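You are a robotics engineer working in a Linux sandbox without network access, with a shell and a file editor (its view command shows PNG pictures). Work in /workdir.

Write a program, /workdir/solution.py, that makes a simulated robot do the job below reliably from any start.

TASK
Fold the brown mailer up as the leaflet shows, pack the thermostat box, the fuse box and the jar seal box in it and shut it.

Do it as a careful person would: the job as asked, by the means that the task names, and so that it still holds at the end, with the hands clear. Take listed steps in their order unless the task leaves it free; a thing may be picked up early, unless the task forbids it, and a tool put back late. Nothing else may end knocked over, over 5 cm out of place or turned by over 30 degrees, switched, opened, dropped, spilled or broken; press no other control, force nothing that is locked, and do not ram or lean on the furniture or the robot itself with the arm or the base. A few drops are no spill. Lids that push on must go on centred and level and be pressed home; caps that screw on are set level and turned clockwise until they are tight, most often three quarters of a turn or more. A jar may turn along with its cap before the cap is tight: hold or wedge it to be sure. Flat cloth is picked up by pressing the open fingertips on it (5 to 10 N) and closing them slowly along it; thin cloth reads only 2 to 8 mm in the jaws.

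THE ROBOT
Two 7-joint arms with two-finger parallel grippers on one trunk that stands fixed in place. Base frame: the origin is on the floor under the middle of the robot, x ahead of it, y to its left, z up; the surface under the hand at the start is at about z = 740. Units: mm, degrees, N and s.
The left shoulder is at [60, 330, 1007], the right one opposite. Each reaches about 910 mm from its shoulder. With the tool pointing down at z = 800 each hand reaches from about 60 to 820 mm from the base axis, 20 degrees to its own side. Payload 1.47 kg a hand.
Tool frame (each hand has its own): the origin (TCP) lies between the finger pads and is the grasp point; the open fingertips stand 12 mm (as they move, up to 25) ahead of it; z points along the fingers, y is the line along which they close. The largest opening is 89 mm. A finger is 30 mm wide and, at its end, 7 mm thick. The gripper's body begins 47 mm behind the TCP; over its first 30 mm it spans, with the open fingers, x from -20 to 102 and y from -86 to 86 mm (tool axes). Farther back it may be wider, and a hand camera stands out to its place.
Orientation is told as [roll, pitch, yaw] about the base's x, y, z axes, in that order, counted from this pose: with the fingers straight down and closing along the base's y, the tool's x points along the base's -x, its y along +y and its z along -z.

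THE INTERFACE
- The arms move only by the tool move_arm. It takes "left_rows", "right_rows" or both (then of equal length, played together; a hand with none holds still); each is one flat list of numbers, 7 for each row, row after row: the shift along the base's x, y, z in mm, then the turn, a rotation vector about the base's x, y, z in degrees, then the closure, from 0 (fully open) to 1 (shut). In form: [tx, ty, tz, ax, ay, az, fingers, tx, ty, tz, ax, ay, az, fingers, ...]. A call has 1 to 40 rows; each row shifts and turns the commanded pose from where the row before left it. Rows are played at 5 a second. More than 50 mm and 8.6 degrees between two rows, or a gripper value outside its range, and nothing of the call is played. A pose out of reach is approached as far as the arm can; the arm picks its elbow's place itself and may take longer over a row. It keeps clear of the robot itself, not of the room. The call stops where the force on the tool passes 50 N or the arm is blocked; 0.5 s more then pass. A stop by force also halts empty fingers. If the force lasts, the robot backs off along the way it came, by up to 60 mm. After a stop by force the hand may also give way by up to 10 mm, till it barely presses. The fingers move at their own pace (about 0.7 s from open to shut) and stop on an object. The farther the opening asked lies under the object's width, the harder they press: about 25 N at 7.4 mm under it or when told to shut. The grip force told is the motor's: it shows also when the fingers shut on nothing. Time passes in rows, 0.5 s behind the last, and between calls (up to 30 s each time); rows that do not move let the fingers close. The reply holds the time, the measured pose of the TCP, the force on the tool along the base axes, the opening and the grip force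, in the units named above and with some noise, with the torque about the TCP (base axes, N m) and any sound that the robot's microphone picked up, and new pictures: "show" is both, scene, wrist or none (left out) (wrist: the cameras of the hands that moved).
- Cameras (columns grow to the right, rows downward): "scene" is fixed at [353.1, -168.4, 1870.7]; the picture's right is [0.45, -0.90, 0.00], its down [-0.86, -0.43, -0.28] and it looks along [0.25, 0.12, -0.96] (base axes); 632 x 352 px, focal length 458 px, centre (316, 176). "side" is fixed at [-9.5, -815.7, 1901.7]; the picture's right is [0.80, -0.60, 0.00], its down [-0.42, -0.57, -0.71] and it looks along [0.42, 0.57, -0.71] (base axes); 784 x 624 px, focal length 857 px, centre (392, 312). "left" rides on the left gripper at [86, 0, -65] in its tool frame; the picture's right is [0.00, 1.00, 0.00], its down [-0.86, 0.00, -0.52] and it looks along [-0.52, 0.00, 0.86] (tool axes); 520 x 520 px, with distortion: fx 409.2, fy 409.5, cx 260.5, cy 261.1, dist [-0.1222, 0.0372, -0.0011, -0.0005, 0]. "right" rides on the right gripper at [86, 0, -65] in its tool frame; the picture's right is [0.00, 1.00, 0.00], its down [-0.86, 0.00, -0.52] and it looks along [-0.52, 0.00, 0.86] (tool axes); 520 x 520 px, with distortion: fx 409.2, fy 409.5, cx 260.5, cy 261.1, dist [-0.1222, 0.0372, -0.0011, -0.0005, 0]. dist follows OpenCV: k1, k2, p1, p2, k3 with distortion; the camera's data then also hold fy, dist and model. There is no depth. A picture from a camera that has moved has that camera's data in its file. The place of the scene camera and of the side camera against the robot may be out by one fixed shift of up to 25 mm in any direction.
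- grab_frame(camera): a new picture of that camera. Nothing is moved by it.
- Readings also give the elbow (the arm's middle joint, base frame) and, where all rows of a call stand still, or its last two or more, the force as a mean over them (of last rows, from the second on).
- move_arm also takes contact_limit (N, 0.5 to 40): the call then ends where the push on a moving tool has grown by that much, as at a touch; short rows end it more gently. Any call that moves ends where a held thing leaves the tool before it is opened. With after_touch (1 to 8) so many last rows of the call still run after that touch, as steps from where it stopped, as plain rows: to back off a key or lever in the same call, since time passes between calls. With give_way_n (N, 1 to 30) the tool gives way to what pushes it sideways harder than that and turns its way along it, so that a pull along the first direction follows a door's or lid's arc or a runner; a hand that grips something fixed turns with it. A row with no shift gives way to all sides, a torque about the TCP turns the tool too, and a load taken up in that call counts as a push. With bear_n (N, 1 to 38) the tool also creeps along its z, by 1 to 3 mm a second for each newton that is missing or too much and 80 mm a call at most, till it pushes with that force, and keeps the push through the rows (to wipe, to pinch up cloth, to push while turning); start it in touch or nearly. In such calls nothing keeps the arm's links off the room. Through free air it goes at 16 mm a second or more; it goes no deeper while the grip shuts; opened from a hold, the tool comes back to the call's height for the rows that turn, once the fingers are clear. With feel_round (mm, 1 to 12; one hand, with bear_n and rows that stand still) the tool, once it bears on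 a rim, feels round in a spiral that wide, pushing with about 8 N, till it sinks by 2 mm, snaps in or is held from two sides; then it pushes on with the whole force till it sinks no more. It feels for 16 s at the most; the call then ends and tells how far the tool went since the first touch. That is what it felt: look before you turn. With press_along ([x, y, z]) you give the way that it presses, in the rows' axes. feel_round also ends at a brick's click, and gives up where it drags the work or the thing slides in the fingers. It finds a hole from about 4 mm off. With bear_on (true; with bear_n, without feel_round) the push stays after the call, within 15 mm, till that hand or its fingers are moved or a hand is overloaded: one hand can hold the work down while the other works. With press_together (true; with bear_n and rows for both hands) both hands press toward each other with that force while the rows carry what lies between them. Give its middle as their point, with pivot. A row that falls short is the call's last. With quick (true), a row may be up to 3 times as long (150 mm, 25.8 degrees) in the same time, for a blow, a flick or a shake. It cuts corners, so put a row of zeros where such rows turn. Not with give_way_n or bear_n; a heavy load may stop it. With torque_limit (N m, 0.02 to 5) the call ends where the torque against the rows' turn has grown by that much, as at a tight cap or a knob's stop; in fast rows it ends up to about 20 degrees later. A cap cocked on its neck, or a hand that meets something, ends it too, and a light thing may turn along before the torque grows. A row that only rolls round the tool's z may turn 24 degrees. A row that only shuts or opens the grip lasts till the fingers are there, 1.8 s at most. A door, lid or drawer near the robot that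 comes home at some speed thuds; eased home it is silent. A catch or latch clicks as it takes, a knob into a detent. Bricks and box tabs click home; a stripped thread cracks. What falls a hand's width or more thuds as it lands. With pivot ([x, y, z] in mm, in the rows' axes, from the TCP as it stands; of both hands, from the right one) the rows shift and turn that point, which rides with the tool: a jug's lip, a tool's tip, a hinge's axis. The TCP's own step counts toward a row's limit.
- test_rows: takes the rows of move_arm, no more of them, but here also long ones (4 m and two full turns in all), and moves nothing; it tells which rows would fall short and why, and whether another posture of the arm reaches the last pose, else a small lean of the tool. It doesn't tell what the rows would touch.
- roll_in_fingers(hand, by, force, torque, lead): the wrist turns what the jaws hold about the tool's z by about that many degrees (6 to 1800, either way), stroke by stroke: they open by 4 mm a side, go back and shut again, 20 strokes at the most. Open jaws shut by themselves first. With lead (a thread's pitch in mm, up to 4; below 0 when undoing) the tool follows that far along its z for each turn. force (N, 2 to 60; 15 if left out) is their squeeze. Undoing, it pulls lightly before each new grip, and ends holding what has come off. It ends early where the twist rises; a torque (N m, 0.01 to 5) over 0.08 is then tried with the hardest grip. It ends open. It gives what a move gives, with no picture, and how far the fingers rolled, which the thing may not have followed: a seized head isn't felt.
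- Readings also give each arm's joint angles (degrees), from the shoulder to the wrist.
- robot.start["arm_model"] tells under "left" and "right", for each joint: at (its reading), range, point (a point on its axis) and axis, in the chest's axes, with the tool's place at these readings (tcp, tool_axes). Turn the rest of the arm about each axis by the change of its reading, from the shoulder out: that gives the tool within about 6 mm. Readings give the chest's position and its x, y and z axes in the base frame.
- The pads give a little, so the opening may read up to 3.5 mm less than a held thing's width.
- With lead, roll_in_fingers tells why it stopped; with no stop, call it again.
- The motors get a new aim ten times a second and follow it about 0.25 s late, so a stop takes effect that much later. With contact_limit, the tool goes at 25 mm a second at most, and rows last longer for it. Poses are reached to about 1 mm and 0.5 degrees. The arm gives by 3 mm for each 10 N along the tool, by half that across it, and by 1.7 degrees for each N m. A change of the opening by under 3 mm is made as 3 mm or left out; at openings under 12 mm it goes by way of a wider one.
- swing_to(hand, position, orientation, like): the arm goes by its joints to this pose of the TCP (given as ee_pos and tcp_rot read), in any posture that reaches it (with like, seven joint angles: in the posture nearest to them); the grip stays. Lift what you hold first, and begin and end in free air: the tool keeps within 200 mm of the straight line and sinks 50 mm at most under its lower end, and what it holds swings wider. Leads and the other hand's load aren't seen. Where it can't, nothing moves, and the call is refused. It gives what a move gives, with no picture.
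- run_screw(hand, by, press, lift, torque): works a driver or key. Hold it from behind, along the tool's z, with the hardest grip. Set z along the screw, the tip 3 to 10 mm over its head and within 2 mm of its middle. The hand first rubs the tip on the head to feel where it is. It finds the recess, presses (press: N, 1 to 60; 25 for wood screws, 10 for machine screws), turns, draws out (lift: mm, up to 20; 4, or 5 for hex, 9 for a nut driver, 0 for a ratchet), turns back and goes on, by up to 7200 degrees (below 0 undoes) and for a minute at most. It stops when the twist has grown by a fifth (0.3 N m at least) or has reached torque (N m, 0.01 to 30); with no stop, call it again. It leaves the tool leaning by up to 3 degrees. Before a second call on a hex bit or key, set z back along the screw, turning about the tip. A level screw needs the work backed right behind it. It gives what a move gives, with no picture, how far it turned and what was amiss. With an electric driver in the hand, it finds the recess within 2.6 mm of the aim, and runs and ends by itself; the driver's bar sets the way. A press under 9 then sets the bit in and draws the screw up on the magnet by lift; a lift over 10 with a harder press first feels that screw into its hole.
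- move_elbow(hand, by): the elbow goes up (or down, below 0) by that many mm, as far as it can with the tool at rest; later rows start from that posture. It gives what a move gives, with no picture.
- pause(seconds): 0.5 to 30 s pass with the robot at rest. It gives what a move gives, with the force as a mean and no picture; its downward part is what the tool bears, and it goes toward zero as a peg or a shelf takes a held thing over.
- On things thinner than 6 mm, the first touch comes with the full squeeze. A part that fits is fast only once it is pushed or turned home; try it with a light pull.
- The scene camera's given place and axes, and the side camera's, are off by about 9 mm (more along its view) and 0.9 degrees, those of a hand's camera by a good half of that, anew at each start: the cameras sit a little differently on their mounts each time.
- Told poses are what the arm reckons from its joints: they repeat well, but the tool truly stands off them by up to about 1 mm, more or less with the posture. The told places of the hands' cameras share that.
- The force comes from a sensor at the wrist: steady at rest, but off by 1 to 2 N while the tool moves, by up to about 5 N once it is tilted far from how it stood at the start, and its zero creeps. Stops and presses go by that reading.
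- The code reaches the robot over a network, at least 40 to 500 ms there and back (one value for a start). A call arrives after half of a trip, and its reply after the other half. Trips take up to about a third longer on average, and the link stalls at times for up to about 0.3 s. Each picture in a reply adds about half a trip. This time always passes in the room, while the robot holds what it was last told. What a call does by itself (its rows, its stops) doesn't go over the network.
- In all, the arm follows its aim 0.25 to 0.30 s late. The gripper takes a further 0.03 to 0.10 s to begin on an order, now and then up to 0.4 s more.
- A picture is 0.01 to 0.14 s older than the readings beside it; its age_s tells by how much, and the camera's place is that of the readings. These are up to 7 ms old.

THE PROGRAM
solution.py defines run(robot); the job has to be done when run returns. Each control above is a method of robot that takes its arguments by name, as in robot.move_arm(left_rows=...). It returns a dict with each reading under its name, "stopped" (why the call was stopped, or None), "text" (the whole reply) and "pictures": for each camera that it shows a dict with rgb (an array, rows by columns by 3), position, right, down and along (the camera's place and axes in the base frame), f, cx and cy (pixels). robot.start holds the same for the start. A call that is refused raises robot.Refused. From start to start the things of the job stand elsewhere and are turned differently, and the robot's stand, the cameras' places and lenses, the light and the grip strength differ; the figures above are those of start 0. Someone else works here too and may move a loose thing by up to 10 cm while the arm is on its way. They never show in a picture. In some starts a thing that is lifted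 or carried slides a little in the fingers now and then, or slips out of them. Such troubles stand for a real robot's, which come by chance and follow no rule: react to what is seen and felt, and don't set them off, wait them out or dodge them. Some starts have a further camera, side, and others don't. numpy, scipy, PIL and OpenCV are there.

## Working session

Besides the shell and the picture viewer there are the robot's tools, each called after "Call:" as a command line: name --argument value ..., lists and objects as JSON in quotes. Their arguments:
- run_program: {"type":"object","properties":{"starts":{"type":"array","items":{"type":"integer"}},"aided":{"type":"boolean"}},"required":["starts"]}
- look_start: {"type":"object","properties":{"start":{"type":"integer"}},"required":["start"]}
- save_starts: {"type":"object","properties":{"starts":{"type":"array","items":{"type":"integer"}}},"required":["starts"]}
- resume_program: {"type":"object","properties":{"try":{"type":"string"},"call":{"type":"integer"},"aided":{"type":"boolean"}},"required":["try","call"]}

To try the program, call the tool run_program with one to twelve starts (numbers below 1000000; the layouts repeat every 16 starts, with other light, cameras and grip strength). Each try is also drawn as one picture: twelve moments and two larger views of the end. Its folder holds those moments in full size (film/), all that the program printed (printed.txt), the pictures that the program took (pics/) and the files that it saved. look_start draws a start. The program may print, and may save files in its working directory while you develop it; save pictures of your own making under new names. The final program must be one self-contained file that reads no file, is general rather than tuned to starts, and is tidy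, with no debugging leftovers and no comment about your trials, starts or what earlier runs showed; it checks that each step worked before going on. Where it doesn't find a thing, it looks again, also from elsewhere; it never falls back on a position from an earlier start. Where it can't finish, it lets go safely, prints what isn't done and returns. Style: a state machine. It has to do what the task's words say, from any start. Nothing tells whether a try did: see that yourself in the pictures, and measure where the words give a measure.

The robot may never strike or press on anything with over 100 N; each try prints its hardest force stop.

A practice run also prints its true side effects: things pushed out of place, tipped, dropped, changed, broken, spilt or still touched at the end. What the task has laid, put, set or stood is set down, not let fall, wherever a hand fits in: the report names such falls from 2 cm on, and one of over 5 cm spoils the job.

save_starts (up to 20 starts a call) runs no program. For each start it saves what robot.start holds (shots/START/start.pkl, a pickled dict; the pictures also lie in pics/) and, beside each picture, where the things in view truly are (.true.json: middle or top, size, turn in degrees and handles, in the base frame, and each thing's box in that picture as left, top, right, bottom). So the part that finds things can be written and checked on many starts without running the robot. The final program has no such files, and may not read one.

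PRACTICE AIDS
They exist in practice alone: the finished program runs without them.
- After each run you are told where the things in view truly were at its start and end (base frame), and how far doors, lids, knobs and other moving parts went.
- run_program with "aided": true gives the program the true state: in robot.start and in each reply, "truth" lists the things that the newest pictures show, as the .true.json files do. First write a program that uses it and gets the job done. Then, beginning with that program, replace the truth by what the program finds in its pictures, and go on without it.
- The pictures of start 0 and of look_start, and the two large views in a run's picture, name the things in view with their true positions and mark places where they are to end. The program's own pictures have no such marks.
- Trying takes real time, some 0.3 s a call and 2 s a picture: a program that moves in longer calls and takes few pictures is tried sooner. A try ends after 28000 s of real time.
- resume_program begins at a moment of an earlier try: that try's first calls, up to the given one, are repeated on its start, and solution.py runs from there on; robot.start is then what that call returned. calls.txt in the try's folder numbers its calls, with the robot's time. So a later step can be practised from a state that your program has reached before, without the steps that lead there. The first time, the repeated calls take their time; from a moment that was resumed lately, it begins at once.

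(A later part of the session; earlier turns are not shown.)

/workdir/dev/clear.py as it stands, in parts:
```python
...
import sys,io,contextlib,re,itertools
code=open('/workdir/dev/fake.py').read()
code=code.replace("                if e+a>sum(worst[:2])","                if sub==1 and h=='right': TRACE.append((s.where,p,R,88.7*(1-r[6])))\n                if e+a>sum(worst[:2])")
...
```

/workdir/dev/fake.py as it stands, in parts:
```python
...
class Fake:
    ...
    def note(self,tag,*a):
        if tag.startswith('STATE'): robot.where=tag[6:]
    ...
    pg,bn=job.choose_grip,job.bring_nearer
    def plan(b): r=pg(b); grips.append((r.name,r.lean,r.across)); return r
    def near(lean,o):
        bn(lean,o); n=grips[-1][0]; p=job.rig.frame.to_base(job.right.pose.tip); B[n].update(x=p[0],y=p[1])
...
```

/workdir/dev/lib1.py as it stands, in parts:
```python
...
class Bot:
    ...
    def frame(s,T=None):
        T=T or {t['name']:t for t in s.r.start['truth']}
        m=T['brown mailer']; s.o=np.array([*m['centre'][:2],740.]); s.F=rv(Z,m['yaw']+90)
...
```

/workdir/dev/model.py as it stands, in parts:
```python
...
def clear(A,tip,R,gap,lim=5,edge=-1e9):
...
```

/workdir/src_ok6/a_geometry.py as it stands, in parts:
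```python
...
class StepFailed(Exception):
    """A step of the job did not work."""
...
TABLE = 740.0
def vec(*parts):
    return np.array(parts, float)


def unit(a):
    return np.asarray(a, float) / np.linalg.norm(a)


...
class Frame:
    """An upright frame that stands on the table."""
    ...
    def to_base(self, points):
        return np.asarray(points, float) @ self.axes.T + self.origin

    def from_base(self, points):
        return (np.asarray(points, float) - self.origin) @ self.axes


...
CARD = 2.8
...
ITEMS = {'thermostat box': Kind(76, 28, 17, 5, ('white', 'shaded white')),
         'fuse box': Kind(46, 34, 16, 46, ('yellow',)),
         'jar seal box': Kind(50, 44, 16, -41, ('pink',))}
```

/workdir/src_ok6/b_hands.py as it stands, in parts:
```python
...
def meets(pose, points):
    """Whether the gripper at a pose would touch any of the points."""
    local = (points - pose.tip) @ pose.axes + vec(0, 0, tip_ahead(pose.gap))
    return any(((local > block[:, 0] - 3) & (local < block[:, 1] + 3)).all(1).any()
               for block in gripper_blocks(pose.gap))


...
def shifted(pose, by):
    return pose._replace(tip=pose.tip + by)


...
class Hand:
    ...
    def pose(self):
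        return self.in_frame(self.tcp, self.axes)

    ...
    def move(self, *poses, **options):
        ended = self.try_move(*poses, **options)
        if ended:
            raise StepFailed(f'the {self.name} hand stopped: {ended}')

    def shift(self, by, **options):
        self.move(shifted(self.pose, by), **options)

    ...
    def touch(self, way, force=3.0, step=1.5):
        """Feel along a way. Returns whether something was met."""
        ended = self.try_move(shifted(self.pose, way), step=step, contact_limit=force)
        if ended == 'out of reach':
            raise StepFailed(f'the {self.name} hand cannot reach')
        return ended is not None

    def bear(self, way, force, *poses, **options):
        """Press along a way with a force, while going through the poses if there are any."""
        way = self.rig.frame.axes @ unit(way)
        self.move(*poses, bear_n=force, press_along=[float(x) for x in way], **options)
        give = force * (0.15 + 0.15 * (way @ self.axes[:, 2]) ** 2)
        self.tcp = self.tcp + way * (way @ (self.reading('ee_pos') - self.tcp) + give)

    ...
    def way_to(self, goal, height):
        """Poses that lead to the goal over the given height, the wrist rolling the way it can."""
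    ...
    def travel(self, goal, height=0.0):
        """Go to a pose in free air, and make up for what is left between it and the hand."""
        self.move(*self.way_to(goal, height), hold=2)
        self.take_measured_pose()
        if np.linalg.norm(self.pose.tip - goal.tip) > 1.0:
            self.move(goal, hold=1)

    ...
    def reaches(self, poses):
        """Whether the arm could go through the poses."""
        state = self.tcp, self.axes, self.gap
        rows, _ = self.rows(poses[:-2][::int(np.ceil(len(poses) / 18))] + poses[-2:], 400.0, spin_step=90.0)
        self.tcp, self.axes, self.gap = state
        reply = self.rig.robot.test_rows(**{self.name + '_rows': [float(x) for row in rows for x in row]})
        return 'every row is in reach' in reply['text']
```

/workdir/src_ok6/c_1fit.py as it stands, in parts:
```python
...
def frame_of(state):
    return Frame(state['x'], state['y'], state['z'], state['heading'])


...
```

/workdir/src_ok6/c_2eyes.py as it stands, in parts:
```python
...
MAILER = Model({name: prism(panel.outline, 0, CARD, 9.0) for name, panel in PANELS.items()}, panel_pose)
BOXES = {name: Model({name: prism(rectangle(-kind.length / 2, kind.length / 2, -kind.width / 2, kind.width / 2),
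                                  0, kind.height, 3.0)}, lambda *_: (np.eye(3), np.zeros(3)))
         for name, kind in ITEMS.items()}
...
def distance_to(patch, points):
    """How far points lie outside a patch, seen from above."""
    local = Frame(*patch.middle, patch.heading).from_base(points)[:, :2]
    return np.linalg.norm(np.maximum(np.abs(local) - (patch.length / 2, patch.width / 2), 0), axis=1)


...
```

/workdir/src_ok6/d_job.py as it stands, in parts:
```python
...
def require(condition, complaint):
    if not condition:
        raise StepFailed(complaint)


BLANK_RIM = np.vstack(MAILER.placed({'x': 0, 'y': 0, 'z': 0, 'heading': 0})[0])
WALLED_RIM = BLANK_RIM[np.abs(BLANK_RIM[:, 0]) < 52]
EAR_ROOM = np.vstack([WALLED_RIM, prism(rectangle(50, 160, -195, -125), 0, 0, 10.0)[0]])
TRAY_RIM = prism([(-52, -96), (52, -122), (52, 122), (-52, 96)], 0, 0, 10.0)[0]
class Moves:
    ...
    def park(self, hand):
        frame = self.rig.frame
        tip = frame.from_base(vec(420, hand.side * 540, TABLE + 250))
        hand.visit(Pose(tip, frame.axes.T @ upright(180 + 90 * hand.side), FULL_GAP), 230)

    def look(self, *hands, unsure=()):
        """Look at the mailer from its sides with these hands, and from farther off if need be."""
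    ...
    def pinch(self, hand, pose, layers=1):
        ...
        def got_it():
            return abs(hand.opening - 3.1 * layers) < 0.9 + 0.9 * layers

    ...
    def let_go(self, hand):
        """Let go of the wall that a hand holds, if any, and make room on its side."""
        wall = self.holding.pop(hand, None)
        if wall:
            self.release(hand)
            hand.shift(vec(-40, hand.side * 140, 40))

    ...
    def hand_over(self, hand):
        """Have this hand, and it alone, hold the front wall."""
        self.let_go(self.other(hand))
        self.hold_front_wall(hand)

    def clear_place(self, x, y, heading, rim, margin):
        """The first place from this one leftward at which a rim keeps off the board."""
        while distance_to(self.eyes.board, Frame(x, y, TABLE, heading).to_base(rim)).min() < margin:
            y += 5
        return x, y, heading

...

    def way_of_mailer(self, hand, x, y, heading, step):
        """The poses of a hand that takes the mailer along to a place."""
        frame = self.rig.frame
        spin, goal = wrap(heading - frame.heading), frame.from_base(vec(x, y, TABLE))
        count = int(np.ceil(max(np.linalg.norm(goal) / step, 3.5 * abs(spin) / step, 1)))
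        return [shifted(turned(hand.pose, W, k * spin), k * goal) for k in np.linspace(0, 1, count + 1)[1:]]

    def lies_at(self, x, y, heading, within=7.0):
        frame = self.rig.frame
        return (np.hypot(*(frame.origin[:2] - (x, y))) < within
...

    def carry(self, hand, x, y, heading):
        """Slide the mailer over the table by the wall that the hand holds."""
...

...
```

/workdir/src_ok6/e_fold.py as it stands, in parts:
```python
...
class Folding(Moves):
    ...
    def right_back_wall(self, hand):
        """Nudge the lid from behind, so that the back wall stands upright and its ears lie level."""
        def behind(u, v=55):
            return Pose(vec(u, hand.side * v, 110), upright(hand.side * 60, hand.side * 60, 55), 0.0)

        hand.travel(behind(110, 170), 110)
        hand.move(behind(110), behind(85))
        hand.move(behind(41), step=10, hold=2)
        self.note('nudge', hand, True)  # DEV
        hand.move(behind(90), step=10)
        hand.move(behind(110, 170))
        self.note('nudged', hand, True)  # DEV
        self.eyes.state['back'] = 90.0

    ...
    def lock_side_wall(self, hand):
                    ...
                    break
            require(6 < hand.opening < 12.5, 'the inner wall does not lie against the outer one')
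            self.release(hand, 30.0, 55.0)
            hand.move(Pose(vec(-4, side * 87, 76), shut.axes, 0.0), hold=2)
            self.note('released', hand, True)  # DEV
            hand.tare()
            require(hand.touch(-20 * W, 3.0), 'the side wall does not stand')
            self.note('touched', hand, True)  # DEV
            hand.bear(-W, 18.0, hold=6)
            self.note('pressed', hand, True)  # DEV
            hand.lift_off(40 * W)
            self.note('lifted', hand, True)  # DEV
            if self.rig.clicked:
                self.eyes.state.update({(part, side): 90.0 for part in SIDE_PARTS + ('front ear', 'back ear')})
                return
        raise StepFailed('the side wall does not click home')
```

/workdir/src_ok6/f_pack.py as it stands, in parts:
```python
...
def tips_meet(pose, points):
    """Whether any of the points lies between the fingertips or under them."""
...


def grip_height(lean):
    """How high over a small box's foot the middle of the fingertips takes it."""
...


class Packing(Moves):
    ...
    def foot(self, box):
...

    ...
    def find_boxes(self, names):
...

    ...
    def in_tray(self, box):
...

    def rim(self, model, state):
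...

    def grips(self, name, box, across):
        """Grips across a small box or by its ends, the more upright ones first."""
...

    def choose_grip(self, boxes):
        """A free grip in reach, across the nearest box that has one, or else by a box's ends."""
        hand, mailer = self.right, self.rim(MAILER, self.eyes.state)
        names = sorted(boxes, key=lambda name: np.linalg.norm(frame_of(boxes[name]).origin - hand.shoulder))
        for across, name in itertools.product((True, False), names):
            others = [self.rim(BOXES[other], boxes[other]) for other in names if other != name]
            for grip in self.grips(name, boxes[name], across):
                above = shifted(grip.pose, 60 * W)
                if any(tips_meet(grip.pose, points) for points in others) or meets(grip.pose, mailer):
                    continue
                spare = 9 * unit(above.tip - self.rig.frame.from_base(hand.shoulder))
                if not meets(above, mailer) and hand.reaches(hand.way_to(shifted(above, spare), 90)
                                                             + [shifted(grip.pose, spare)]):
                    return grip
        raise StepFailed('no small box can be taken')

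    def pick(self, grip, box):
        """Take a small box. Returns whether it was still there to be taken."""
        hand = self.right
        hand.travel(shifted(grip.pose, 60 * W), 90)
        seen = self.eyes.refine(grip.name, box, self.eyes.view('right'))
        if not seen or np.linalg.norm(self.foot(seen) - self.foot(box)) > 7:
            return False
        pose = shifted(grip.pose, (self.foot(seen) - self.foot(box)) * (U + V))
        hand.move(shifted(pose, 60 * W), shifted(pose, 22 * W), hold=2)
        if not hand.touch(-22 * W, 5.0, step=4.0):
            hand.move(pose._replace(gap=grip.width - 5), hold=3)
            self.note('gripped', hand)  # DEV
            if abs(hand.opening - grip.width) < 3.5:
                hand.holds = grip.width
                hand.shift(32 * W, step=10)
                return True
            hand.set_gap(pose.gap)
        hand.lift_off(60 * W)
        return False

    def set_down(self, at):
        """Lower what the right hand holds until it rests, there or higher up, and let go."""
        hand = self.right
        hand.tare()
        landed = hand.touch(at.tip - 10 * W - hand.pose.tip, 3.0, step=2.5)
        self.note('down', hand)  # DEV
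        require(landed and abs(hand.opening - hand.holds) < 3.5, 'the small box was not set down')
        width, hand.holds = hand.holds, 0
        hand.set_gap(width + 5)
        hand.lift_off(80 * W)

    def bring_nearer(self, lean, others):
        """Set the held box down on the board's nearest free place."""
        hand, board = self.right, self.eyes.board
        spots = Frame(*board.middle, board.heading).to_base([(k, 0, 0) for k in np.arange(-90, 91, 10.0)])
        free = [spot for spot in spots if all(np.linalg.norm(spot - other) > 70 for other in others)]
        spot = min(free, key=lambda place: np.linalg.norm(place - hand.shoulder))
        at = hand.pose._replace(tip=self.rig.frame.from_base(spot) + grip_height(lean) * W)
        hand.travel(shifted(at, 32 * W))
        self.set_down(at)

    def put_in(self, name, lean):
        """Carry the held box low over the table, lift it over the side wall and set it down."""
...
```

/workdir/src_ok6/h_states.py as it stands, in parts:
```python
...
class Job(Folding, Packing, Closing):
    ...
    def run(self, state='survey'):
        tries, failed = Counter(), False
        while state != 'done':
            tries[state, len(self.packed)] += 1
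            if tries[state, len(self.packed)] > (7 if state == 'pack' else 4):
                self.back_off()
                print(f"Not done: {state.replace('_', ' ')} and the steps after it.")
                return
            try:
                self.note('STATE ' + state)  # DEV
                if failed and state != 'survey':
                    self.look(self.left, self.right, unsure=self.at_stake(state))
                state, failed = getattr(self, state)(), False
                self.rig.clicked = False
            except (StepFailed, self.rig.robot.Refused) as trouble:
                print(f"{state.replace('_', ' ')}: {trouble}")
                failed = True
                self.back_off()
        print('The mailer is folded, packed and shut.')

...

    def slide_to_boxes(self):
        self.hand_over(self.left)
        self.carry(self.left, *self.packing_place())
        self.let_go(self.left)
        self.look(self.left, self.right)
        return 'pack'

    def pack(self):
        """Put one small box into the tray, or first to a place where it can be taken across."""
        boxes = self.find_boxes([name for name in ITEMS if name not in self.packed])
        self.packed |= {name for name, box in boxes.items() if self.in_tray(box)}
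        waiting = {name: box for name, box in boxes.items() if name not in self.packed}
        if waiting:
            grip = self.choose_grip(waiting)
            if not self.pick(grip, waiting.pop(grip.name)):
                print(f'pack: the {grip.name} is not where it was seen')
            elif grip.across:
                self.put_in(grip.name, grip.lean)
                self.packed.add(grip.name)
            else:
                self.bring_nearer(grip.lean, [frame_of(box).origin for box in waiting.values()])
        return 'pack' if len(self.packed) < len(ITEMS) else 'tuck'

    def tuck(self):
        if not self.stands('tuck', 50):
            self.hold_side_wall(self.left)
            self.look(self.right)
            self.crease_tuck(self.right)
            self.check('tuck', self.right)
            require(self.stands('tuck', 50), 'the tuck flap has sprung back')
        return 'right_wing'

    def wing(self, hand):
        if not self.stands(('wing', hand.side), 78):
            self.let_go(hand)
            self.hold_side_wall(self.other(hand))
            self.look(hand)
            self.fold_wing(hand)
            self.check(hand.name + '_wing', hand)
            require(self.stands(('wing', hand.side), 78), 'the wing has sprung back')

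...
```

```bash
cd /workdir && python3 - <<'E'
p='src/e_fold.py'; s=open(p).read()
s=s.replace("hand.bear(-W, 18.0, hold=6)","hand.bear(-W, 26.0, hold=8)")
s=s.replace("""        hand.travel(behind(110, 170), 110)
        hand.move(behind(110), behind(85))
""","""        hand.travel(behind(102, 160), 110)
        hand.move(behind(102), behind(85))
""").replace("""        hand.move(behind(110, 170))
""","""        hand.move(behind(98, 160))
""")
open(p,'w').write(s)

p='src/d_job.py'; s=open(p).read()
s=s.replace("< 0.9 + 0.9 * layers","< 1.5 + 0.8 * layers")
old=s[s.index("    def clear_place(self"):s.index("    def way_of_mailer")]
new='''    def clear_place(self, x, y, heading, rim, margin, overhang):
        """The nearest place, to the left or a little nearer the robot, at which a rim keeps off the board.

        The mailer's middle stays that far behind the table's edge at least.
        """
        places = [(max(x - nearer, self.eyes.edge + overhang), y + aside)
                  for aside in range(0, 400, 5) for nearer in range(0, 40, 5) if nearer == 0 or aside < 400]
        for place in sorted(places, key=lambda place: place[1] - place[0]):
            if distance_to(self.eyes.board, Frame(*place, TABLE, heading).to_base(rim)).min() >= margin:
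                return (*place, heading)
        raise StepFailed('there is no room for the mailer')

    def edge_place(self):
        """Where the front wall stands out over the table's edge."""
        return self.clear_place(0, 200, 12, BLANK_RIM, 15, 67)

    def creasing_place(self):
        return self.clear_place(555, 205, 20, BLANK_RIM, 32, 66)

    def right_ear_place(self):
        return self.clear_place(555, 205, 3, EAR_ROOM, 18, 42)

    def folding_place(self):
        return self.clear_place(555, 205, 15, WALLED_RIM, 32, 42)

    def packing_place(self):
        return self.clear_place(570, 115, 3, TRAY_RIM, 28, 62)

'''.replace(" if nearer == 0 or aside < 400","").replace("overhang","setback")
s=s.replace(old,new)
open(p,'w').write(s)

p='src/f_pack.py'; s=open(p).read()
old=s[s.index("    def choose_grip(self"):s.index("    def pick(self")]
new='''    def in_slot(self, name):
        """A small box as it lies once it is packed."""
        x, y, z = self.rig.frame.to_base(vec(3, ITEMS[name].slot, CARD))
        return {'x': x, 'y': y, 'z': z, 'heading': self.rig.frame.heading}

    def choose_grip(self, boxes):
        """A free grip in reach, if there is one: across a box rather than by its ends.

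        A box that has fallen into the tray comes first, and then the nearest one.
        """
        hand, mailer = self.right, self.rim(MAILER, self.eyes.state)
        names = sorted(boxes, key=lambda name: (not self.in_tray(boxes[name]),
                                                np.linalg.norm(frame_of(boxes[name]).origin - hand.shoulder)))
        for across, name in itertools.product((True, False), names):
            others = [self.rim(BOXES[other], boxes.get(other) or self.in_slot(other))
                      for other in ITEMS if other != name]
            for grip in self.grips(name, boxes[name], across):
                above = shifted(grip.pose, 60 * W)
                if any(tips_meet(grip.pose, points) for points in others) or meets(grip.pose, mailer):
                    continue
                spare = 9 * unit(above.tip - self.rig.frame.from_base(hand.shoulder))
                if not meets(above, mailer) and hand.reaches(hand.way_to(shifted(above, spare), 90)
                                                             + [shifted(grip.pose, spare)]):
                    return grip
        return None

'''
s=s.replace(old,new)
s=s.replace('''        """Take a small box. Returns whether it was still there to be taken."""
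''','''        """Take a small box and lift it clear."""
''')
s=s.replace('''        if not seen or np.linalg.norm(self.foot(seen) - self.foot(box)) > 7:
            return False
''','''        require(seen and np.linalg.norm(self.foot(seen) - self.foot(box)) < 7, f'the {grip.name} has been moved')
''')
old=s[s.index("        if not hand.touch(-22 * W"):s.index("    def set_down(self")]
new='''        require(not hand.touch(-22 * W, 5.0, step=4.0), f'the fingers do not get down beside the {grip.name}')
        hand.move(pose._replace(gap=grip.width - 5), hold=3)
        self.note('gripped', hand)  # DEV
        require(abs(hand.opening - grip.width) < 3.5, f'the {grip.name} is not between the fingers')
        hand.holds = grip.width
        hand.shift((72 if self.in_tray(box) else 32) * W, step=10)

'''
s=s.replace(old,new)
s=s.replace('''    def bring_nearer(self, lean, others):
        """Set the held box down on the board's nearest free place."""
        hand, board = self.right, self.eyes.board
''','''    def bring_nearer(self, grip, boxes):
        """Set the held box down on the board's nearest free place."""
        hand, board = self.right, self.eyes.board
        others = [frame_of(box).origin for name, box in boxes.items() if name != grip.name]
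''').replace("self.rig.frame.from_base(spot) + grip_height(lean) * W","self.rig.frame.from_base(spot) + grip_height(grip.lean) * W")
s=s.replace("        hand.travel(shifted(at, 32 * W))\n","        hand.travel(shifted(at, 32 * W))\n")
open(p,'w').write(s)

p='src/h_states.py'; s=open(p).read()
old=s[s.index("    def pack(self):"):s.index("    def tuck(self):")]
new='''    def pack(self):
        """Put one small box into the tray, or first to a place where it can be taken across."""
        if not self.lies_at(*self.packing_place(), 30):
            return 'slide_to_boxes'
        boxes = self.find_boxes([name for name in ITEMS if name not in self.packed])
        grip = self.choose_grip(boxes)
        if grip:
            self.pick(grip, boxes[grip.name])
            if grip.across:
                self.put_in(grip.name, grip.lean)
                self.packed.add(grip.name)
            else:
                self.bring_nearer(grip, boxes)
        elif any(self.in_tray(box) for box in boxes.values()):
            self.packed |= {name for name, box in boxes.items() if self.in_tray(box)}
        else:
            return 'make_room'
        return 'pack' if len(self.packed) < len(ITEMS) else 'tuck'

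    def make_room(self):
        """Slide the mailer away from a small box that lies too near it, and put that on the board."""
        x, y, heading = self.packing_place()
        self.park(self.right)
        self.slide_tray(x, y + 100, heading)
        boxes = self.find_boxes([name for name in ITEMS if name not in self.packed])
        grip = self.choose_grip(boxes)
        require(grip, 'no small box can be taken')
        self.pick(grip, boxes[grip.name])
        self.bring_nearer(grip, boxes)
        self.park(self.right)
        return 'slide_to_boxes'

'''
s=s.replace(old,new)
s=s.replace('''    def slide_to_boxes(self):
        self.hand_over(self.left)
        self.carry(self.left, *self.packing_place())
        self.let_go(self.left)
        self.look(self.left, self.right)
        return 'pack'
''','''    def slide_tray(self, x, y, heading):
        self.hand_over(self.left)
        self.carry(self.left, x, y, heading)
        self.let_go(self.left)
        self.look(self.left, self.right)

    def slide_to_boxes(self):
        self.slide_tray(*self.packing_place())
        return 'pack'
''')
s=s.replace("(7 if state == 'pack' else 4)","(9 if state == 'pack' else 5)")
open(p,'w').write(s)
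E
python3 - <<'E'
p='/workdir/dev/fake.py'; s=open(p).read()
s=s.replace("def plan(b): r=pg(b); grips.append((r.name,r.lean,r.across)); return r","def plan(b):\n        r=pg(b); grips.append((r.name,r.lean,r.across) if r else ('none',0,0)); return r")
open(p,'w').write(s)
E
sed -n '/def spot/,$p' src/c_3eyes.py; python3 dev/clear.py 3 9 11 13 14 2>&1 | sed -E 's/\[\(.*//' | grep -v back_wall\', | cut -c1-150
```

```text
    def spot(self, name, view):
        """The state of a small box in a view, or None. Of like things, that by the board counts."""
        kind, fits = ITEMS[name], []
        for patch in [patch for shade in kind.shades for patch in
                      patches(*self.sights([view], shade)[0], self.state, TABLE + BOARD_TOP + kind.height)]:
            astray = self.off_board(patch.middle)
            if (-10 < patch.length - kind.length < 28 and -6 < patch.width - kind.width < 24
                    and self.edge < patch.middle[0] < self.edge + 390
                    and (astray < 125 or patch.middle[1] > self.board.middle[1])):
                for heading in (patch.heading, patch.heading + 90):
                    guess = {**self.state, 'x': patch.middle[0], 'y': patch.middle[1],
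                             'z': TABLE + BOARD_TOP * (astray <= 0), 'heading': heading}
                    box, share = self.fit_box(name, guess, view, {**LOOSE, 'z': 0.5})
                    if share > 0.45:
                        fits.append((share - astray / 200, box))
        self.share = max(fits, key=lambda pair: pair[0], default=(0.0, None))[0]  # DEV
        return max(fits, key=lambda pair: pair[0], default=(0.0, None))[1]

    def refine(self, name, box, view):
        """The state of a small box in a view if it is still about where it was, or None."""
        box, share = self.fit_box(name, box, view, LOOSE)
        self.share = share  # DEV
        return box if share > 0.4 else None

    def off_board(self, place):
        return distance_to(self.board, place[None])[0]
3 t 772 places [607 200  12] [582 205   3] [582 205  15] [602 115   3] 
      clearance {'back_wall': 20, 'right_ears': -1, 'right_side': -4}
     ('left_side', 'left') 3 1 [ -17.   -4.    9.  110.  175.  -45. -170.] [ 491.  405. 1036.]
9 t 777 places [517 200  12] [550 285   3] [535 205  15] [570 115   3] 
      clearance {'right_ears': 17}
11 t 763 places [514 225  12] [555 225   3] [555 235  15] [570 120   3] 
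      clearance {'right_ears': 2, 'right_side': -1, 'tuck': 11}
13 t 754 places [612 215  12] [587 205   3] [587 230  15] [607 140   3] 
      clearance {'back_wall': 20, 'right_ears': -1, 'right_side': 11}
14 t 794 places [507 215  12] [555 225   3] [555 240  15] [570 130   3] 
      clearance {'right_ears': 2, 'right_side': 2, 'tuck': 8}
```

```bash
cd /workdir && wc -l src/*.py && cat build.sh && cat src/h_states.py
```

```text
  136 src/a_geometry.py
  321 src/b_hands.py
  171 src/c_1fit.py
  134 src/c_2eyes.py
  113 src/c_3eyes.py
  184 src/d_job.py
  214 src/e_fold.py
  142 src/f_pack.py
   93 src/g_lid.py
  247 src/h_states.py
 1755 total
#!/bin/bash
# usage: [EXP=file] build.sh [final | RUN STATE [nth]]   -> solution.py
cd /workdir
if [ "$1" = final ]; then cat src/[a-h]_*.py | grep -v '# DEV' > solution.py
else cat src/[a-h]_*.py dev/harness.py $EXP > solution.py
python3 - "$@" >> solution.py <<'PY'
import sys,pickle,glob
if len(sys.argv)<3: print('RESUME=None')
else:
    d=glob.glob(f'/workdir/runs/{sys.argv[1]}*')[0]; f=glob.glob(d+'/**/log.pkl',recursive=True)[0]
    e=[e for e in pickle.load(open(f,'rb')) if e[0]=='state' and e[1]==sys.argv[2]][int(sys.argv[3]) if len(sys.argv)>3 else 0]
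    print('RESUME=',repr(pickle.dumps(e))); print('resume',d,'after move',e[2],file=sys.stderr)
PY
fi
python3 -c "import ast;ast.parse(open('/workdir/solution.py').read())"


# ---------------------------------------------------------------------------------- the job

class Job(Folding, Packing, Closing):
    """The state machine. Each state does one step, checks it and names the state to follow."""

    def __init__(self, robot):
        super().__init__(robot)
        self.packed = set()

    def run(self, state='survey'):
        tries, failed = Counter(), False
        while state != 'done':
            tries[state, len(self.packed)] += 1
            if tries[state, len(self.packed)] > (9 if state == 'pack' else 5):
                self.back_off()
                print(f"Not done: {state.replace('_', ' ')} and the steps after it.")
                return
            try:
                self.note('STATE ' + state)  # DEV
                if failed and state != 'survey':
                    self.look(self.left, self.right, unsure=self.at_stake(state))
                state, failed = getattr(self, state)(), False
                self.rig.clicked = False
            except (StepFailed, self.rig.robot.Refused) as trouble:
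                print(f"{state.replace('_', ' ')}: {trouble}")
                failed = True
                self.back_off()
        print('The mailer is folded, packed and shut.')

    def at_stake(self, state):
        """For each part that a state folds, the sets of folds that it may have."""
        side = LEFT if 'left' in state else RIGHT
        if state.endswith('_side'):
            return [[{(part, side): fold for part, fold in zip(SIDE_PARTS, folds)} for folds in SIDE_FOLDS]]
        if state.endswith('_ears'):
            return [[{('back ear', side): fold} for fold in (-60, -45, -30, -15, 0, 20, 45, 85)]]
        names = {'front_wall': ['front'], 'back_wall': ['back', ('wing', LEFT)], 'tuck': ['tuck'],
                 'wing': [('wing', side)], 'shut': ['lid', 'tuck']}
        return [[{name: fold} for fold in np.arange(-10, 101, 5.0)]
                for word, its in names.items() if word in state for name in its]

    def back_off(self):
        """Let go of everything and take both hands out of the way."""
        for hand in (self.right, self.left):
            try:
                hand.take_measured_pose()
                if hand.holds and abs(hand.opening - hand.holds) < 4:
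                    hand.touch(-hand.pose.tip[2] * W, 3.0, step=3.0)
                hand.holds = 0
                hand.try_move(hand.pose._replace(gap=min(hand.opening + 20, FULL_GAP)), hold=1)
                hand.try_move(drawn_back(hand.pose, 70), step=15)
                self.park(hand)
            except (StepFailed, self.rig.robot.Refused) as trouble:
                print(f'backing off: {trouble}')
        self.holding.clear()

    def check(self, state, *hands):
        """Look at the folds that a state has changed."""
        self.look(*hands, unsure=self.at_stake(state))

    def stands(self, name, angle=UPRIGHT):
        return self.eyes.fold(name) > angle

    def survey(self):
        eyes = self.eyes
        if not eyes.find_blank(eyes.view('scene')):
            self.park(self.left)
            self.park(self.right)
            if not eyes.find_blank(eyes.view('scene')):
                self.left.wander(looking_at(vec(30, 0, 0), upright(60), 520), 230)
                require(eyes.find_blank(eyes.view('left')), 'the blank was not found')
        views = []
        for hand, rolls, lean in ((self.left, (40, 120, 200), 15), (self.right, (285, 185, 85), 25)):
            target = vec(50, hand.side * 60, 0)
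            outward = azimuth(target - self.rig.frame.from_base(hand.shoulder))
            for roll in rolls:
                hand.wander(looking_at(target, upright(outward + roll, outward + 180, lean), 340), 150)
                views.append(eyes.view(hand.name))
            self.park(hand)
        eyes.calibrate(views + [eyes.view('scene')])
        if not eyes.board:
            eyes.find_board(self.view_from_above(self.rig.frame.from_base(vec(eyes.edge + 200, -170, TABLE))))
        require(eyes.board, 'the board with the small boxes was not found')
        return 'slide_to_edge'

    def slide_to_edge(self):
        for within in (6, 6, 9):
            if self.lies_at(*self.edge_place(), within):
                break
            self.drag(self.left, *self.edge_place())
            self.look(self.left)
        require(self.lies_at(*self.edge_place(), 12), "the blank does not follow to the table's edge")
        return 'front_wall'

    def front_wall(self):
        if not self.stands('front'):
            self.look(self.left, self.right)
            self.approach(self.left, Pose(vec(31, 35, 25), upright(180, 90, 30), 0.0), 60)
            self.pin(self.left)
            if not self.lies_at(*self.edge_place(), 14):
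                self.left.lift_off(70 * W)
                return 'slide_to_edge'
            self.crease_front_wall(self.right)
            self.check('front_wall', self.right)
            require(self.stands('front'), 'the front wall has sprung back')
            self.hold_front_wall(self.right)
            self.left.lift_off(70 * W)
            self.left.travel(Pose(vec(100, 200, 100), upright(180), 50.0))
        return 'back_wall'

    def back_wall(self):
        if not self.stands('back', 80):
            self.hand_over(self.right)
            self.carry(self.right, *self.creasing_place())
            self.look(self.left)
            self.crease_back_wall(self.left, self.right)
            self.check('back_wall', self.left, self.right)
            require(self.stands('back', 80), 'the back wall has sprung back')
        return 'right_ears'

    def ears(self, hand):
        holder = self.other(hand)
        self.hand_over(holder)
        self.carry(holder, *(self.folding_place() if hand is self.left else self.right_ear_place()))
        self.check(hand.name + '_ears', hand)
        for end in ('back', 'front'):
            if not self.stands((end + ' ear', hand.side), 55):
                self.fold_ear(hand, end)
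        self.check(hand.name + '_ears', hand)
        require(self.stands(('back ear', hand.side), 55), 'the back ear has sprung back')

    def right_ears(self):
        self.ears(self.right)
        return 'left_ears'

    def left_ears(self):
        self.ears(self.left)
        return 'left_side'

    def side(self, hand):
        holder, wall = self.other(hand), ('outer', hand.side)
        if self.rig.clicked and self.stands(wall, 82):
            return
        if self.holding.get(holder) != 'front':
            self.hand_over(holder)
            self.carry(holder, *self.folding_place())
        self.look(hand)
        self.rig.clicked = False
        if not self.stands(wall, 82):
            if not self.stands(('outer', holder.side), 82):
                self.right_back_wall(hand)
            self.roll_side_wall(hand, holder)
        self.lock_side_wall(hand)
        self.check(hand.name + '_side', hand)
        require(self.stands(wall, 82), 'the side wall has sprung back')

    def left_side(self):
        self.side(self.left)
        return 'right_side'

    def right_side(self):
        self.side(self.right)
        return 'slide_to_boxes'

    def slide_tray(self, x, y, heading):
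        self.hand_over(self.left)
        self.carry(self.left, x, y, heading)
        self.let_go(self.left)
        self.look(self.left, self.right)

    def slide_to_boxes(self):
        self.slide_tray(*self.packing_place())
        return 'pack'

    def pack(self):
        """Put one small box into the tray, or first to a place where it can be taken across."""
        if not self.lies_at(*self.packing_place(), 30):
            return 'slide_to_boxes'
        boxes = self.find_boxes([name for name in ITEMS if name not in self.packed])
        grip = self.choose_grip(boxes)
        if grip:
            self.pick(grip, boxes[grip.name])
            if grip.across:
                self.put_in(grip.name, grip.lean)
                self.packed.add(grip.name)
            else:
                self.bring_nearer(grip, boxes)
        elif any(self.in_tray(box) for box in boxes.values()):
            self.packed |= {name for name, box in boxes.items() if self.in_tray(box)}
        else:
            return 'make_room'
        return 'pack' if len(self.packed) < len(ITEMS) else 'tuck'

    def make_room(self):
        """Slide the mailer away from a small box that lies too near it, and put that on the board."""
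        x, y, heading = self.packing_place()
        self.park(self.right)
        self.slide_tray(x, y + 100, heading)
        boxes = self.find_boxes([name for name in ITEMS if name not in self.packed])
        grip = self.choose_grip(boxes)
        require(grip, 'no small box can be taken')
        self.pick(grip, boxes[grip.name])
        self.bring_nearer(grip, boxes)
        self.park(self.right)
        return 'slide_to_boxes'

    def tuck(self):
        if not self.stands('tuck', 50):
            self.hold_side_wall(self.left)
            self.look(self.right)
            self.crease_tuck(self.right)
            self.check('tuck', self.right)
            require(self.stands('tuck', 50), 'the tuck flap has sprung back')
        return 'right_wing'

    def wing(self, hand):
        if not self.stands(('wing', hand.side), 78):
            self.let_go(hand)
            self.hold_side_wall(self.other(hand))
            self.look(hand)
            self.fold_wing(hand)
            self.check(hand.name + '_wing', hand)
            require(self.stands(('wing', hand.side), 78), 'the wing has sprung back')

    def right_wing(self):
        self.wing(self.right)
        return 'left_wing'

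    def left_wing(self):
        self.wing(self.left)
        return 'shut'

    def shut(self):
        self.let_go(self.right)
        self.look(self.left, self.right)
        if not self.stands('lid', 58):
            self.lead_lid_in(self.left)
        self.press_lid(self.left)
        self.check('shut', self.left, self.right)
        require(self.stands('lid', 76), 'the lid does not stay shut')
        return 'done'


def run(robot):
    Job(robot).run()
```

```bash
cd /workdir && cat src/f_pack.py
```

```text
# ---------------------------------------------------------------------------------- packing

Grip = namedtuple('Grip', 'name pose lean width across')


def tips_meet(pose, points):
    """Whether any of the points lies between the fingertips or under them."""
    x, y, _ = np.abs((points - pose.tip) @ pose.axes).T
    return bool(np.any((x < 18) & (y < pose.gap / 2 + 11)))


def grip_height(lean):
    """How high over a small box's foot the middle of the fingertips takes it."""
    return 5 + 15 * cos_sin(lean)[1]


class Packing(Moves):
    """Bring the small boxes into the tray with the right hand."""

    def foot(self, box):
        return self.rig.frame.from_base(frame_of(box).origin)

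    def view_from_above(self, place):
        """The right hand's view of a place, taken from over the mailer's height."""
        toward = azimuth(self.rig.frame.from_base(self.right.shoulder) - place)
        self.right.visit(looking_at(place, upright(toward, toward, 28), 385), 240)
        return self.eyes.view('right')

    def find_boxes(self, names):
        view = self.view_from_above(self.rig.frame.from_base(self.eyes.board.middle))
        return {name: self.eyes.spot(name, view) or self.search_box(name) for name in names}

    def search_box(self, name):
        """Look for a small box with the scene camera, and along the way to the tray."""
        self.park(self.right)
        scene = self.eyes.view('scene')
        self.eyes.find_board(scene)
        box = self.eyes.spot(name, scene)
        for place in ([self.foot(box)] if box else []) + [vec(0, -240, 0), vec(0, 0, 0)]:
            box = self.eyes.spot(name, self.view_from_above(place))
            if box:
                return box
        raise StepFailed(f'the {name} was not found')

    def in_tray(self, box):
        u, v, _ = self.foot(box)
        return abs(u) < 47 and abs(v) < 85

    def rim(self, model, state):
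        return self.rig.frame.from_base(np.vstack(model.placed(state)[0]))

    def grips(self, name, box, across):
        """Grips across a small box or by its ends, the more upright ones first."""
        kind, foot = ITEMS[name], self.foot(box)
        width = kind.width if across else kind.length
        outward = azimuth(foot - self.rig.frame.from_base(self.right.shoulder))
        yaw = outward + wrap(box['heading'] - self.rig.frame.heading + 90 * (not across) - outward, 180)
        for spin, lean in [(0, 12), (0, 18), (180, 10), (0, 25)] + [(0, 32), (0, 38)] * (not across):
            axes = upright(yaw + spin, yaw + spin + 180, lean)
            pose = Pose(foot + grip_height(lean) * W, axes, min(width + 16, FULL_GAP))
            yield Grip(name, pose, lean, width, across)

    def in_slot(self, name):
        """A small box as it lies once it is packed."""
        x, y, z = self.rig.frame.to_base(vec(3, ITEMS[name].slot, CARD))
        return {'x': x, 'y': y, 'z': z, 'heading': self.rig.frame.heading}

    def choose_grip(self, boxes):
        """A free grip in reach, if there is one: across a box rather than by its ends.

        A box that has fallen into the tray comes first, and then the nearest one.
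        """
        hand, mailer = self.right, self.rim(MAILER, self.eyes.state)
        names = sorted(boxes, key=lambda name: (not self.in_tray(boxes[name]),
                                                np.linalg.norm(frame_of(boxes[name]).origin - hand.shoulder)))
        for across, name in itertools.product((True, False), names):
            others = [self.rim(BOXES[other], boxes.get(other) or self.in_slot(other))
                      for other in ITEMS if other != name]
            for grip in self.grips(name, boxes[name], across):
                above = shifted(grip.pose, 60 * W)
                if any(tips_meet(grip.pose, points) for points in others) or meets(grip.pose, mailer):
                    continue
                spare = 9 * unit(above.tip - self.rig.frame.from_base(hand.shoulder))
                if not meets(above, mailer) and hand.reaches(hand.way_to(shifted(above, spare), 90)
                                                             + [shifted(grip.pose, spare)]):
                    return grip
        return None

    def pick(self, grip, box):
        """Take a small box and lift it clear."""
        hand = self.right
        hand.travel(shifted(grip.pose, 60 * W), 90)
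        seen = self.eyes.refine(grip.name, box, self.eyes.view('right'))
        require(seen and np.linalg.norm(self.foot(seen) - self.foot(box)) < 7, f'the {grip.name} has been moved')
        pose = shifted(grip.pose, (self.foot(seen) - self.foot(box)) * (U + V))
        hand.move(shifted(pose, 60 * W), shifted(pose, 22 * W), hold=2)
        require(not hand.touch(-22 * W, 5.0, step=4.0), f'the fingers do not get down beside the {grip.name}')
        hand.move(pose._replace(gap=grip.width - 5), hold=3)
        self.note('gripped', hand)  # DEV
        require(abs(hand.opening - grip.width) < 3.5, f'the {grip.name} is not between the fingers')
        hand.holds = grip.width
        hand.shift((72 if self.in_tray(box) else 32) * W, step=10)

    def set_down(self, at):
        """Lower what the right hand holds until it rests, there or higher up, and let go."""
        hand = self.right
        hand.tare()
        landed = hand.touch(at.tip - 10 * W - hand.pose.tip, 3.0, step=2.5)
        self.note('down', hand)  # DEV
        require(landed and abs(hand.opening - hand.holds) < 3.5, 'the small box was not set down')
        width, hand.holds = hand.holds, 0
        hand.set_gap(width + 5)
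        hand.lift_off(80 * W)

    def bring_nearer(self, grip, boxes):
        """Set the held box down on the board's nearest free place."""
        hand, board = self.right, self.eyes.board
        others = [frame_of(box).origin for name, box in boxes.items() if name != grip.name]
        spots = Frame(*board.middle, board.heading).to_base([(k, 0, 0) for k in np.arange(-90, 91, 10.0)])
        free = [spot for spot in spots if all(np.linalg.norm(spot - other) > 70 for other in others)]
        spot = min(free, key=lambda place: np.linalg.norm(place - hand.shoulder))
        at = hand.pose._replace(tip=self.rig.frame.from_base(spot) + grip_height(grip.lean) * W)
        hand.travel(shifted(at, 32 * W))
        self.set_down(at)

    def put_in(self, name, lean):
        """Carry the held box low over the table, lift it over the side wall and set it down."""
        hand = self.right
        aside = vec(-30, -255, max(hand.pose.tip[2], 50))
        there = hand.pose._replace(tip=aside)
        hand.move(turned(there, W, wrap(hand.bearing(there) - hand.bearing(hand.pose)), aside), step=30)
        hand.travel(Pose(aside, upright(0, 180, lean), hand.gap))
        require(self.eyes.locate(self.left), 'the mailer is not where it was')
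        at = Pose(vec(3, ITEMS[name].slot, CARD + grip_height(lean)), upright(0, 180, lean), hand.gap)
        over = shifted(at, 72 * W)
        beside = over._replace(tip=vec(-10, -140, over.tip[2]))
        hand.move(at._replace(tip=vec(-20, -160, aside[2])), beside, over, step=30, hold=1)
        self.note('over', hand)  # DEV
        self.set_down(at)
        hand.move(*[hand.pose._replace(tip=vec(u, v, 100)) for u, v, _ in (beside.tip, aside)])
```

```bash
cd /workdir && cat src/c_3eyes.py && cat dev/items.py
```

```text
class Eyes:
    """The cameras and what they have shown: the mailer's state, the table's edge, the board."""

    def __init__(self, rig):
        self.rig = rig
        self.state = {'x': 600.0, 'y': 180.0, 'z': TABLE, 'heading': 0.0}
        self.table = {}
        self.edge = None
        self.board = None

    def view(self, camera):
        view = View(camera, self.rig.robot.grab_frame(camera=camera)['pictures'][camera])
        view.hide(self.rig.left.solids() + self.rig.right.solids(), self.state)
        if camera not in self.table:
            self.table[camera] = table_colour([view], self.state)
        return view

    def sights(self, views, thing='card'):
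        return [(view, likeness(view, self.table[view.camera], thing)) for view in views]

    def keep(self, state):
        self.state = state
        self.rig.frame = frame_of(state)

    def fold(self, name):
        return self.state.get(name, 0.0)

    def find_blank(self, view):
        """Look for the flat blank in a view. Returns whether it is there."""
        sights = self.sights([view])
        state = search(sights, self.state, np.arange(-180, 180, 6.0))
        state, share = fit(MAILER, state, LOOSE, sights)
        if share > 0.6:
            self.keep(state)
        return share > 0.6

    def calibrate(self, views):
        """Find how the hands' cameras and the scene camera sit, from views of the flat blank."""
        for camera in self.table:
            self.table[camera] = table_colour([view for view in views if view.camera == camera], self.state)
        near = self.sights([view for view in views if view.camera != 'scene'])
        far = self.sights([view for view in views if view.camera == 'scene'])
        mounts = {(hand, i): 4.0 if i < 3 else 0.5 for hand in ('left', 'right') for i in range(6)}
        state = search(near, self.state, self.state['heading'] + np.arange(-4, 5, 2.0))
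        state, _ = fit(MAILER, state, {**LOOSE, **mounts}, near)
        state, _ = fit(MAILER, state, {('scene', i): 15.0 if i < 3 else 0.7 for i in range(6)}, far,
                       (24, 16, 12, 8, 5, 4, 3))
        if min(agreement(MAILER, state, [sight]) for sight in near + far) < 0.75:
            raise StepFailed('the views of the blank do not agree')
        self.keep(state)
        self.edge = table_edge(views, state)
        self.find_board(far[0][0])

    def find_board(self, view):
        found = patches(*self.sights([view], 'board')[0], self.state, TABLE + BOARD_TOP)
        self.board = max((patch for patch in found if patch.width > 60), key=lambda patch: patch.length,
                         default=self.board)

    def locate(self, *hands, **options):
        return self.follow(self.sights([self.view(name) for name in ['scene'] + [h.name for h in hands]]),
                           **options)

    def follow(self, sights, unsure=()):
        """Bring the mailer's place and folds up to date. Returns whether it was recognised.

        unsure holds, for each part that may be far from where it was, the sets of folds to try.
        """
        frame = self.rig.frame
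        guess = {**self.state, 'x': frame.origin[0], 'y': frame.origin[1], 'heading': frame.heading}
        state, share = settle(sights, guess, unsure)
        for _ in range(2):
            if share > 0.8:
                break
            guess = search(sights, guess, frame.heading + np.arange(-60, 61, 5.0))
            state, share = max((state, share), settle(sights, guess, unsure), key=lambda pair: pair[1])
        self.share = share  # DEV
        if share > 0.6:
            self.keep(state)
        return share > 0.6

    def fit_box(self, name, guess, view, spreads):
        """The best fit of a small box near a guess, and its agreement with the view."""
        return max((fit(BOXES[name], guess, spreads, self.sights([view], shade), (24, 16, 12, 8, 5, 4))
                    for shade in ITEMS[name].shades), key=lambda pair: pair[1])

    def spot(self, name, view):
        """The state of a small box in a view, or None. Of like things, that by the board counts."""
        kind, fits = ITEMS[name], []
        for patch in [patch for shade in kind.shades for patch in
                      patches(*self.sights([view], shade)[0], self.state, TABLE + BOARD_TOP + kind.height)]:
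            astray = self.off_board(patch.middle)
            if (-10 < patch.length - kind.length < 28 and -6 < patch.width - kind.width < 24
                    and self.edge < patch.middle[0] < self.edge + 390
                    and (astray < 125 or patch.middle[1] > self.board.middle[1])):
                for heading in (patch.heading, patch.heading + 90):
                    guess = {**self.state, 'x': patch.middle[0], 'y': patch.middle[1],
                             'z': TABLE + BOARD_TOP * (astray <= 0), 'heading': heading}
                    box, share = self.fit_box(name, guess, view, {**LOOSE, 'z': 0.5})
                    if share > 0.45:
                        fits.append((share - astray / 200, box))
        self.share = max(fits, key=lambda pair: pair[0], default=(0.0, None))[0]  # DEV
        return max(fits, key=lambda pair: pair[0], default=(0.0, None))[1]

    def refine(self, name, box, view):
        """The state of a small box in a view if it is still about where it was, or None."""
        box, share = self.fit_box(name, box, view, LOOSE)
        self.share = share  # DEV
        return box if share > 0.4 else None

    def off_board(self, place):
        return distance_to(self.board, place[None])[0]
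"""offline replay of spot/refine entries"""
import sys; sys.path.insert(0,'/workdir/dev')
from lab import *
for run in sys.argv[1:]:
    d=glob.glob(f'/workdir/runs/{run}*')[0]; log=pickle.load(open(d+'/log.pkl','rb')); vs={}; out=[]; seen=set()
    files=sorted(f for f in glob.glob(d+'/pics/*.png') if not f.split('/')[-1].startswith('000'))
    eyes=Eyes(None)
    for e in log:
        if e[0]=='view': vs[e[1]]=(files[e[1]-1],e[3])
        if e[0]=='state': eyes.edge=e[5]; eyes.board=e[6] and Patch(*e[6])
        if e[0] in('spot','refine'):
            _,name,i,state,t,eyes.table=e
            if name[0]!='t' or sum(k==e[0] for k,_ in seen)>1: continue
            seen.add((e[0],i))
            v=load(vs[i][0]); v.hidden=np.unpackbits(vs[i][1])[:v.dark.size].reshape(v.dark.shape)
            eyes.state=state; b=eyes.spot(name,v) if e[0]=='spot' else eyes.refine(name,state,v)
            out.append(f"{e[0][0]} {eyes.share:.2f} "+(str(np.round([b['x']-t['centre'][0],b['y']-t['centre'][1],wrap(b['heading']-t['yaw'],180)],1)) if b and t else str(bool(b))))
    print(run,' | '.join(out))
```

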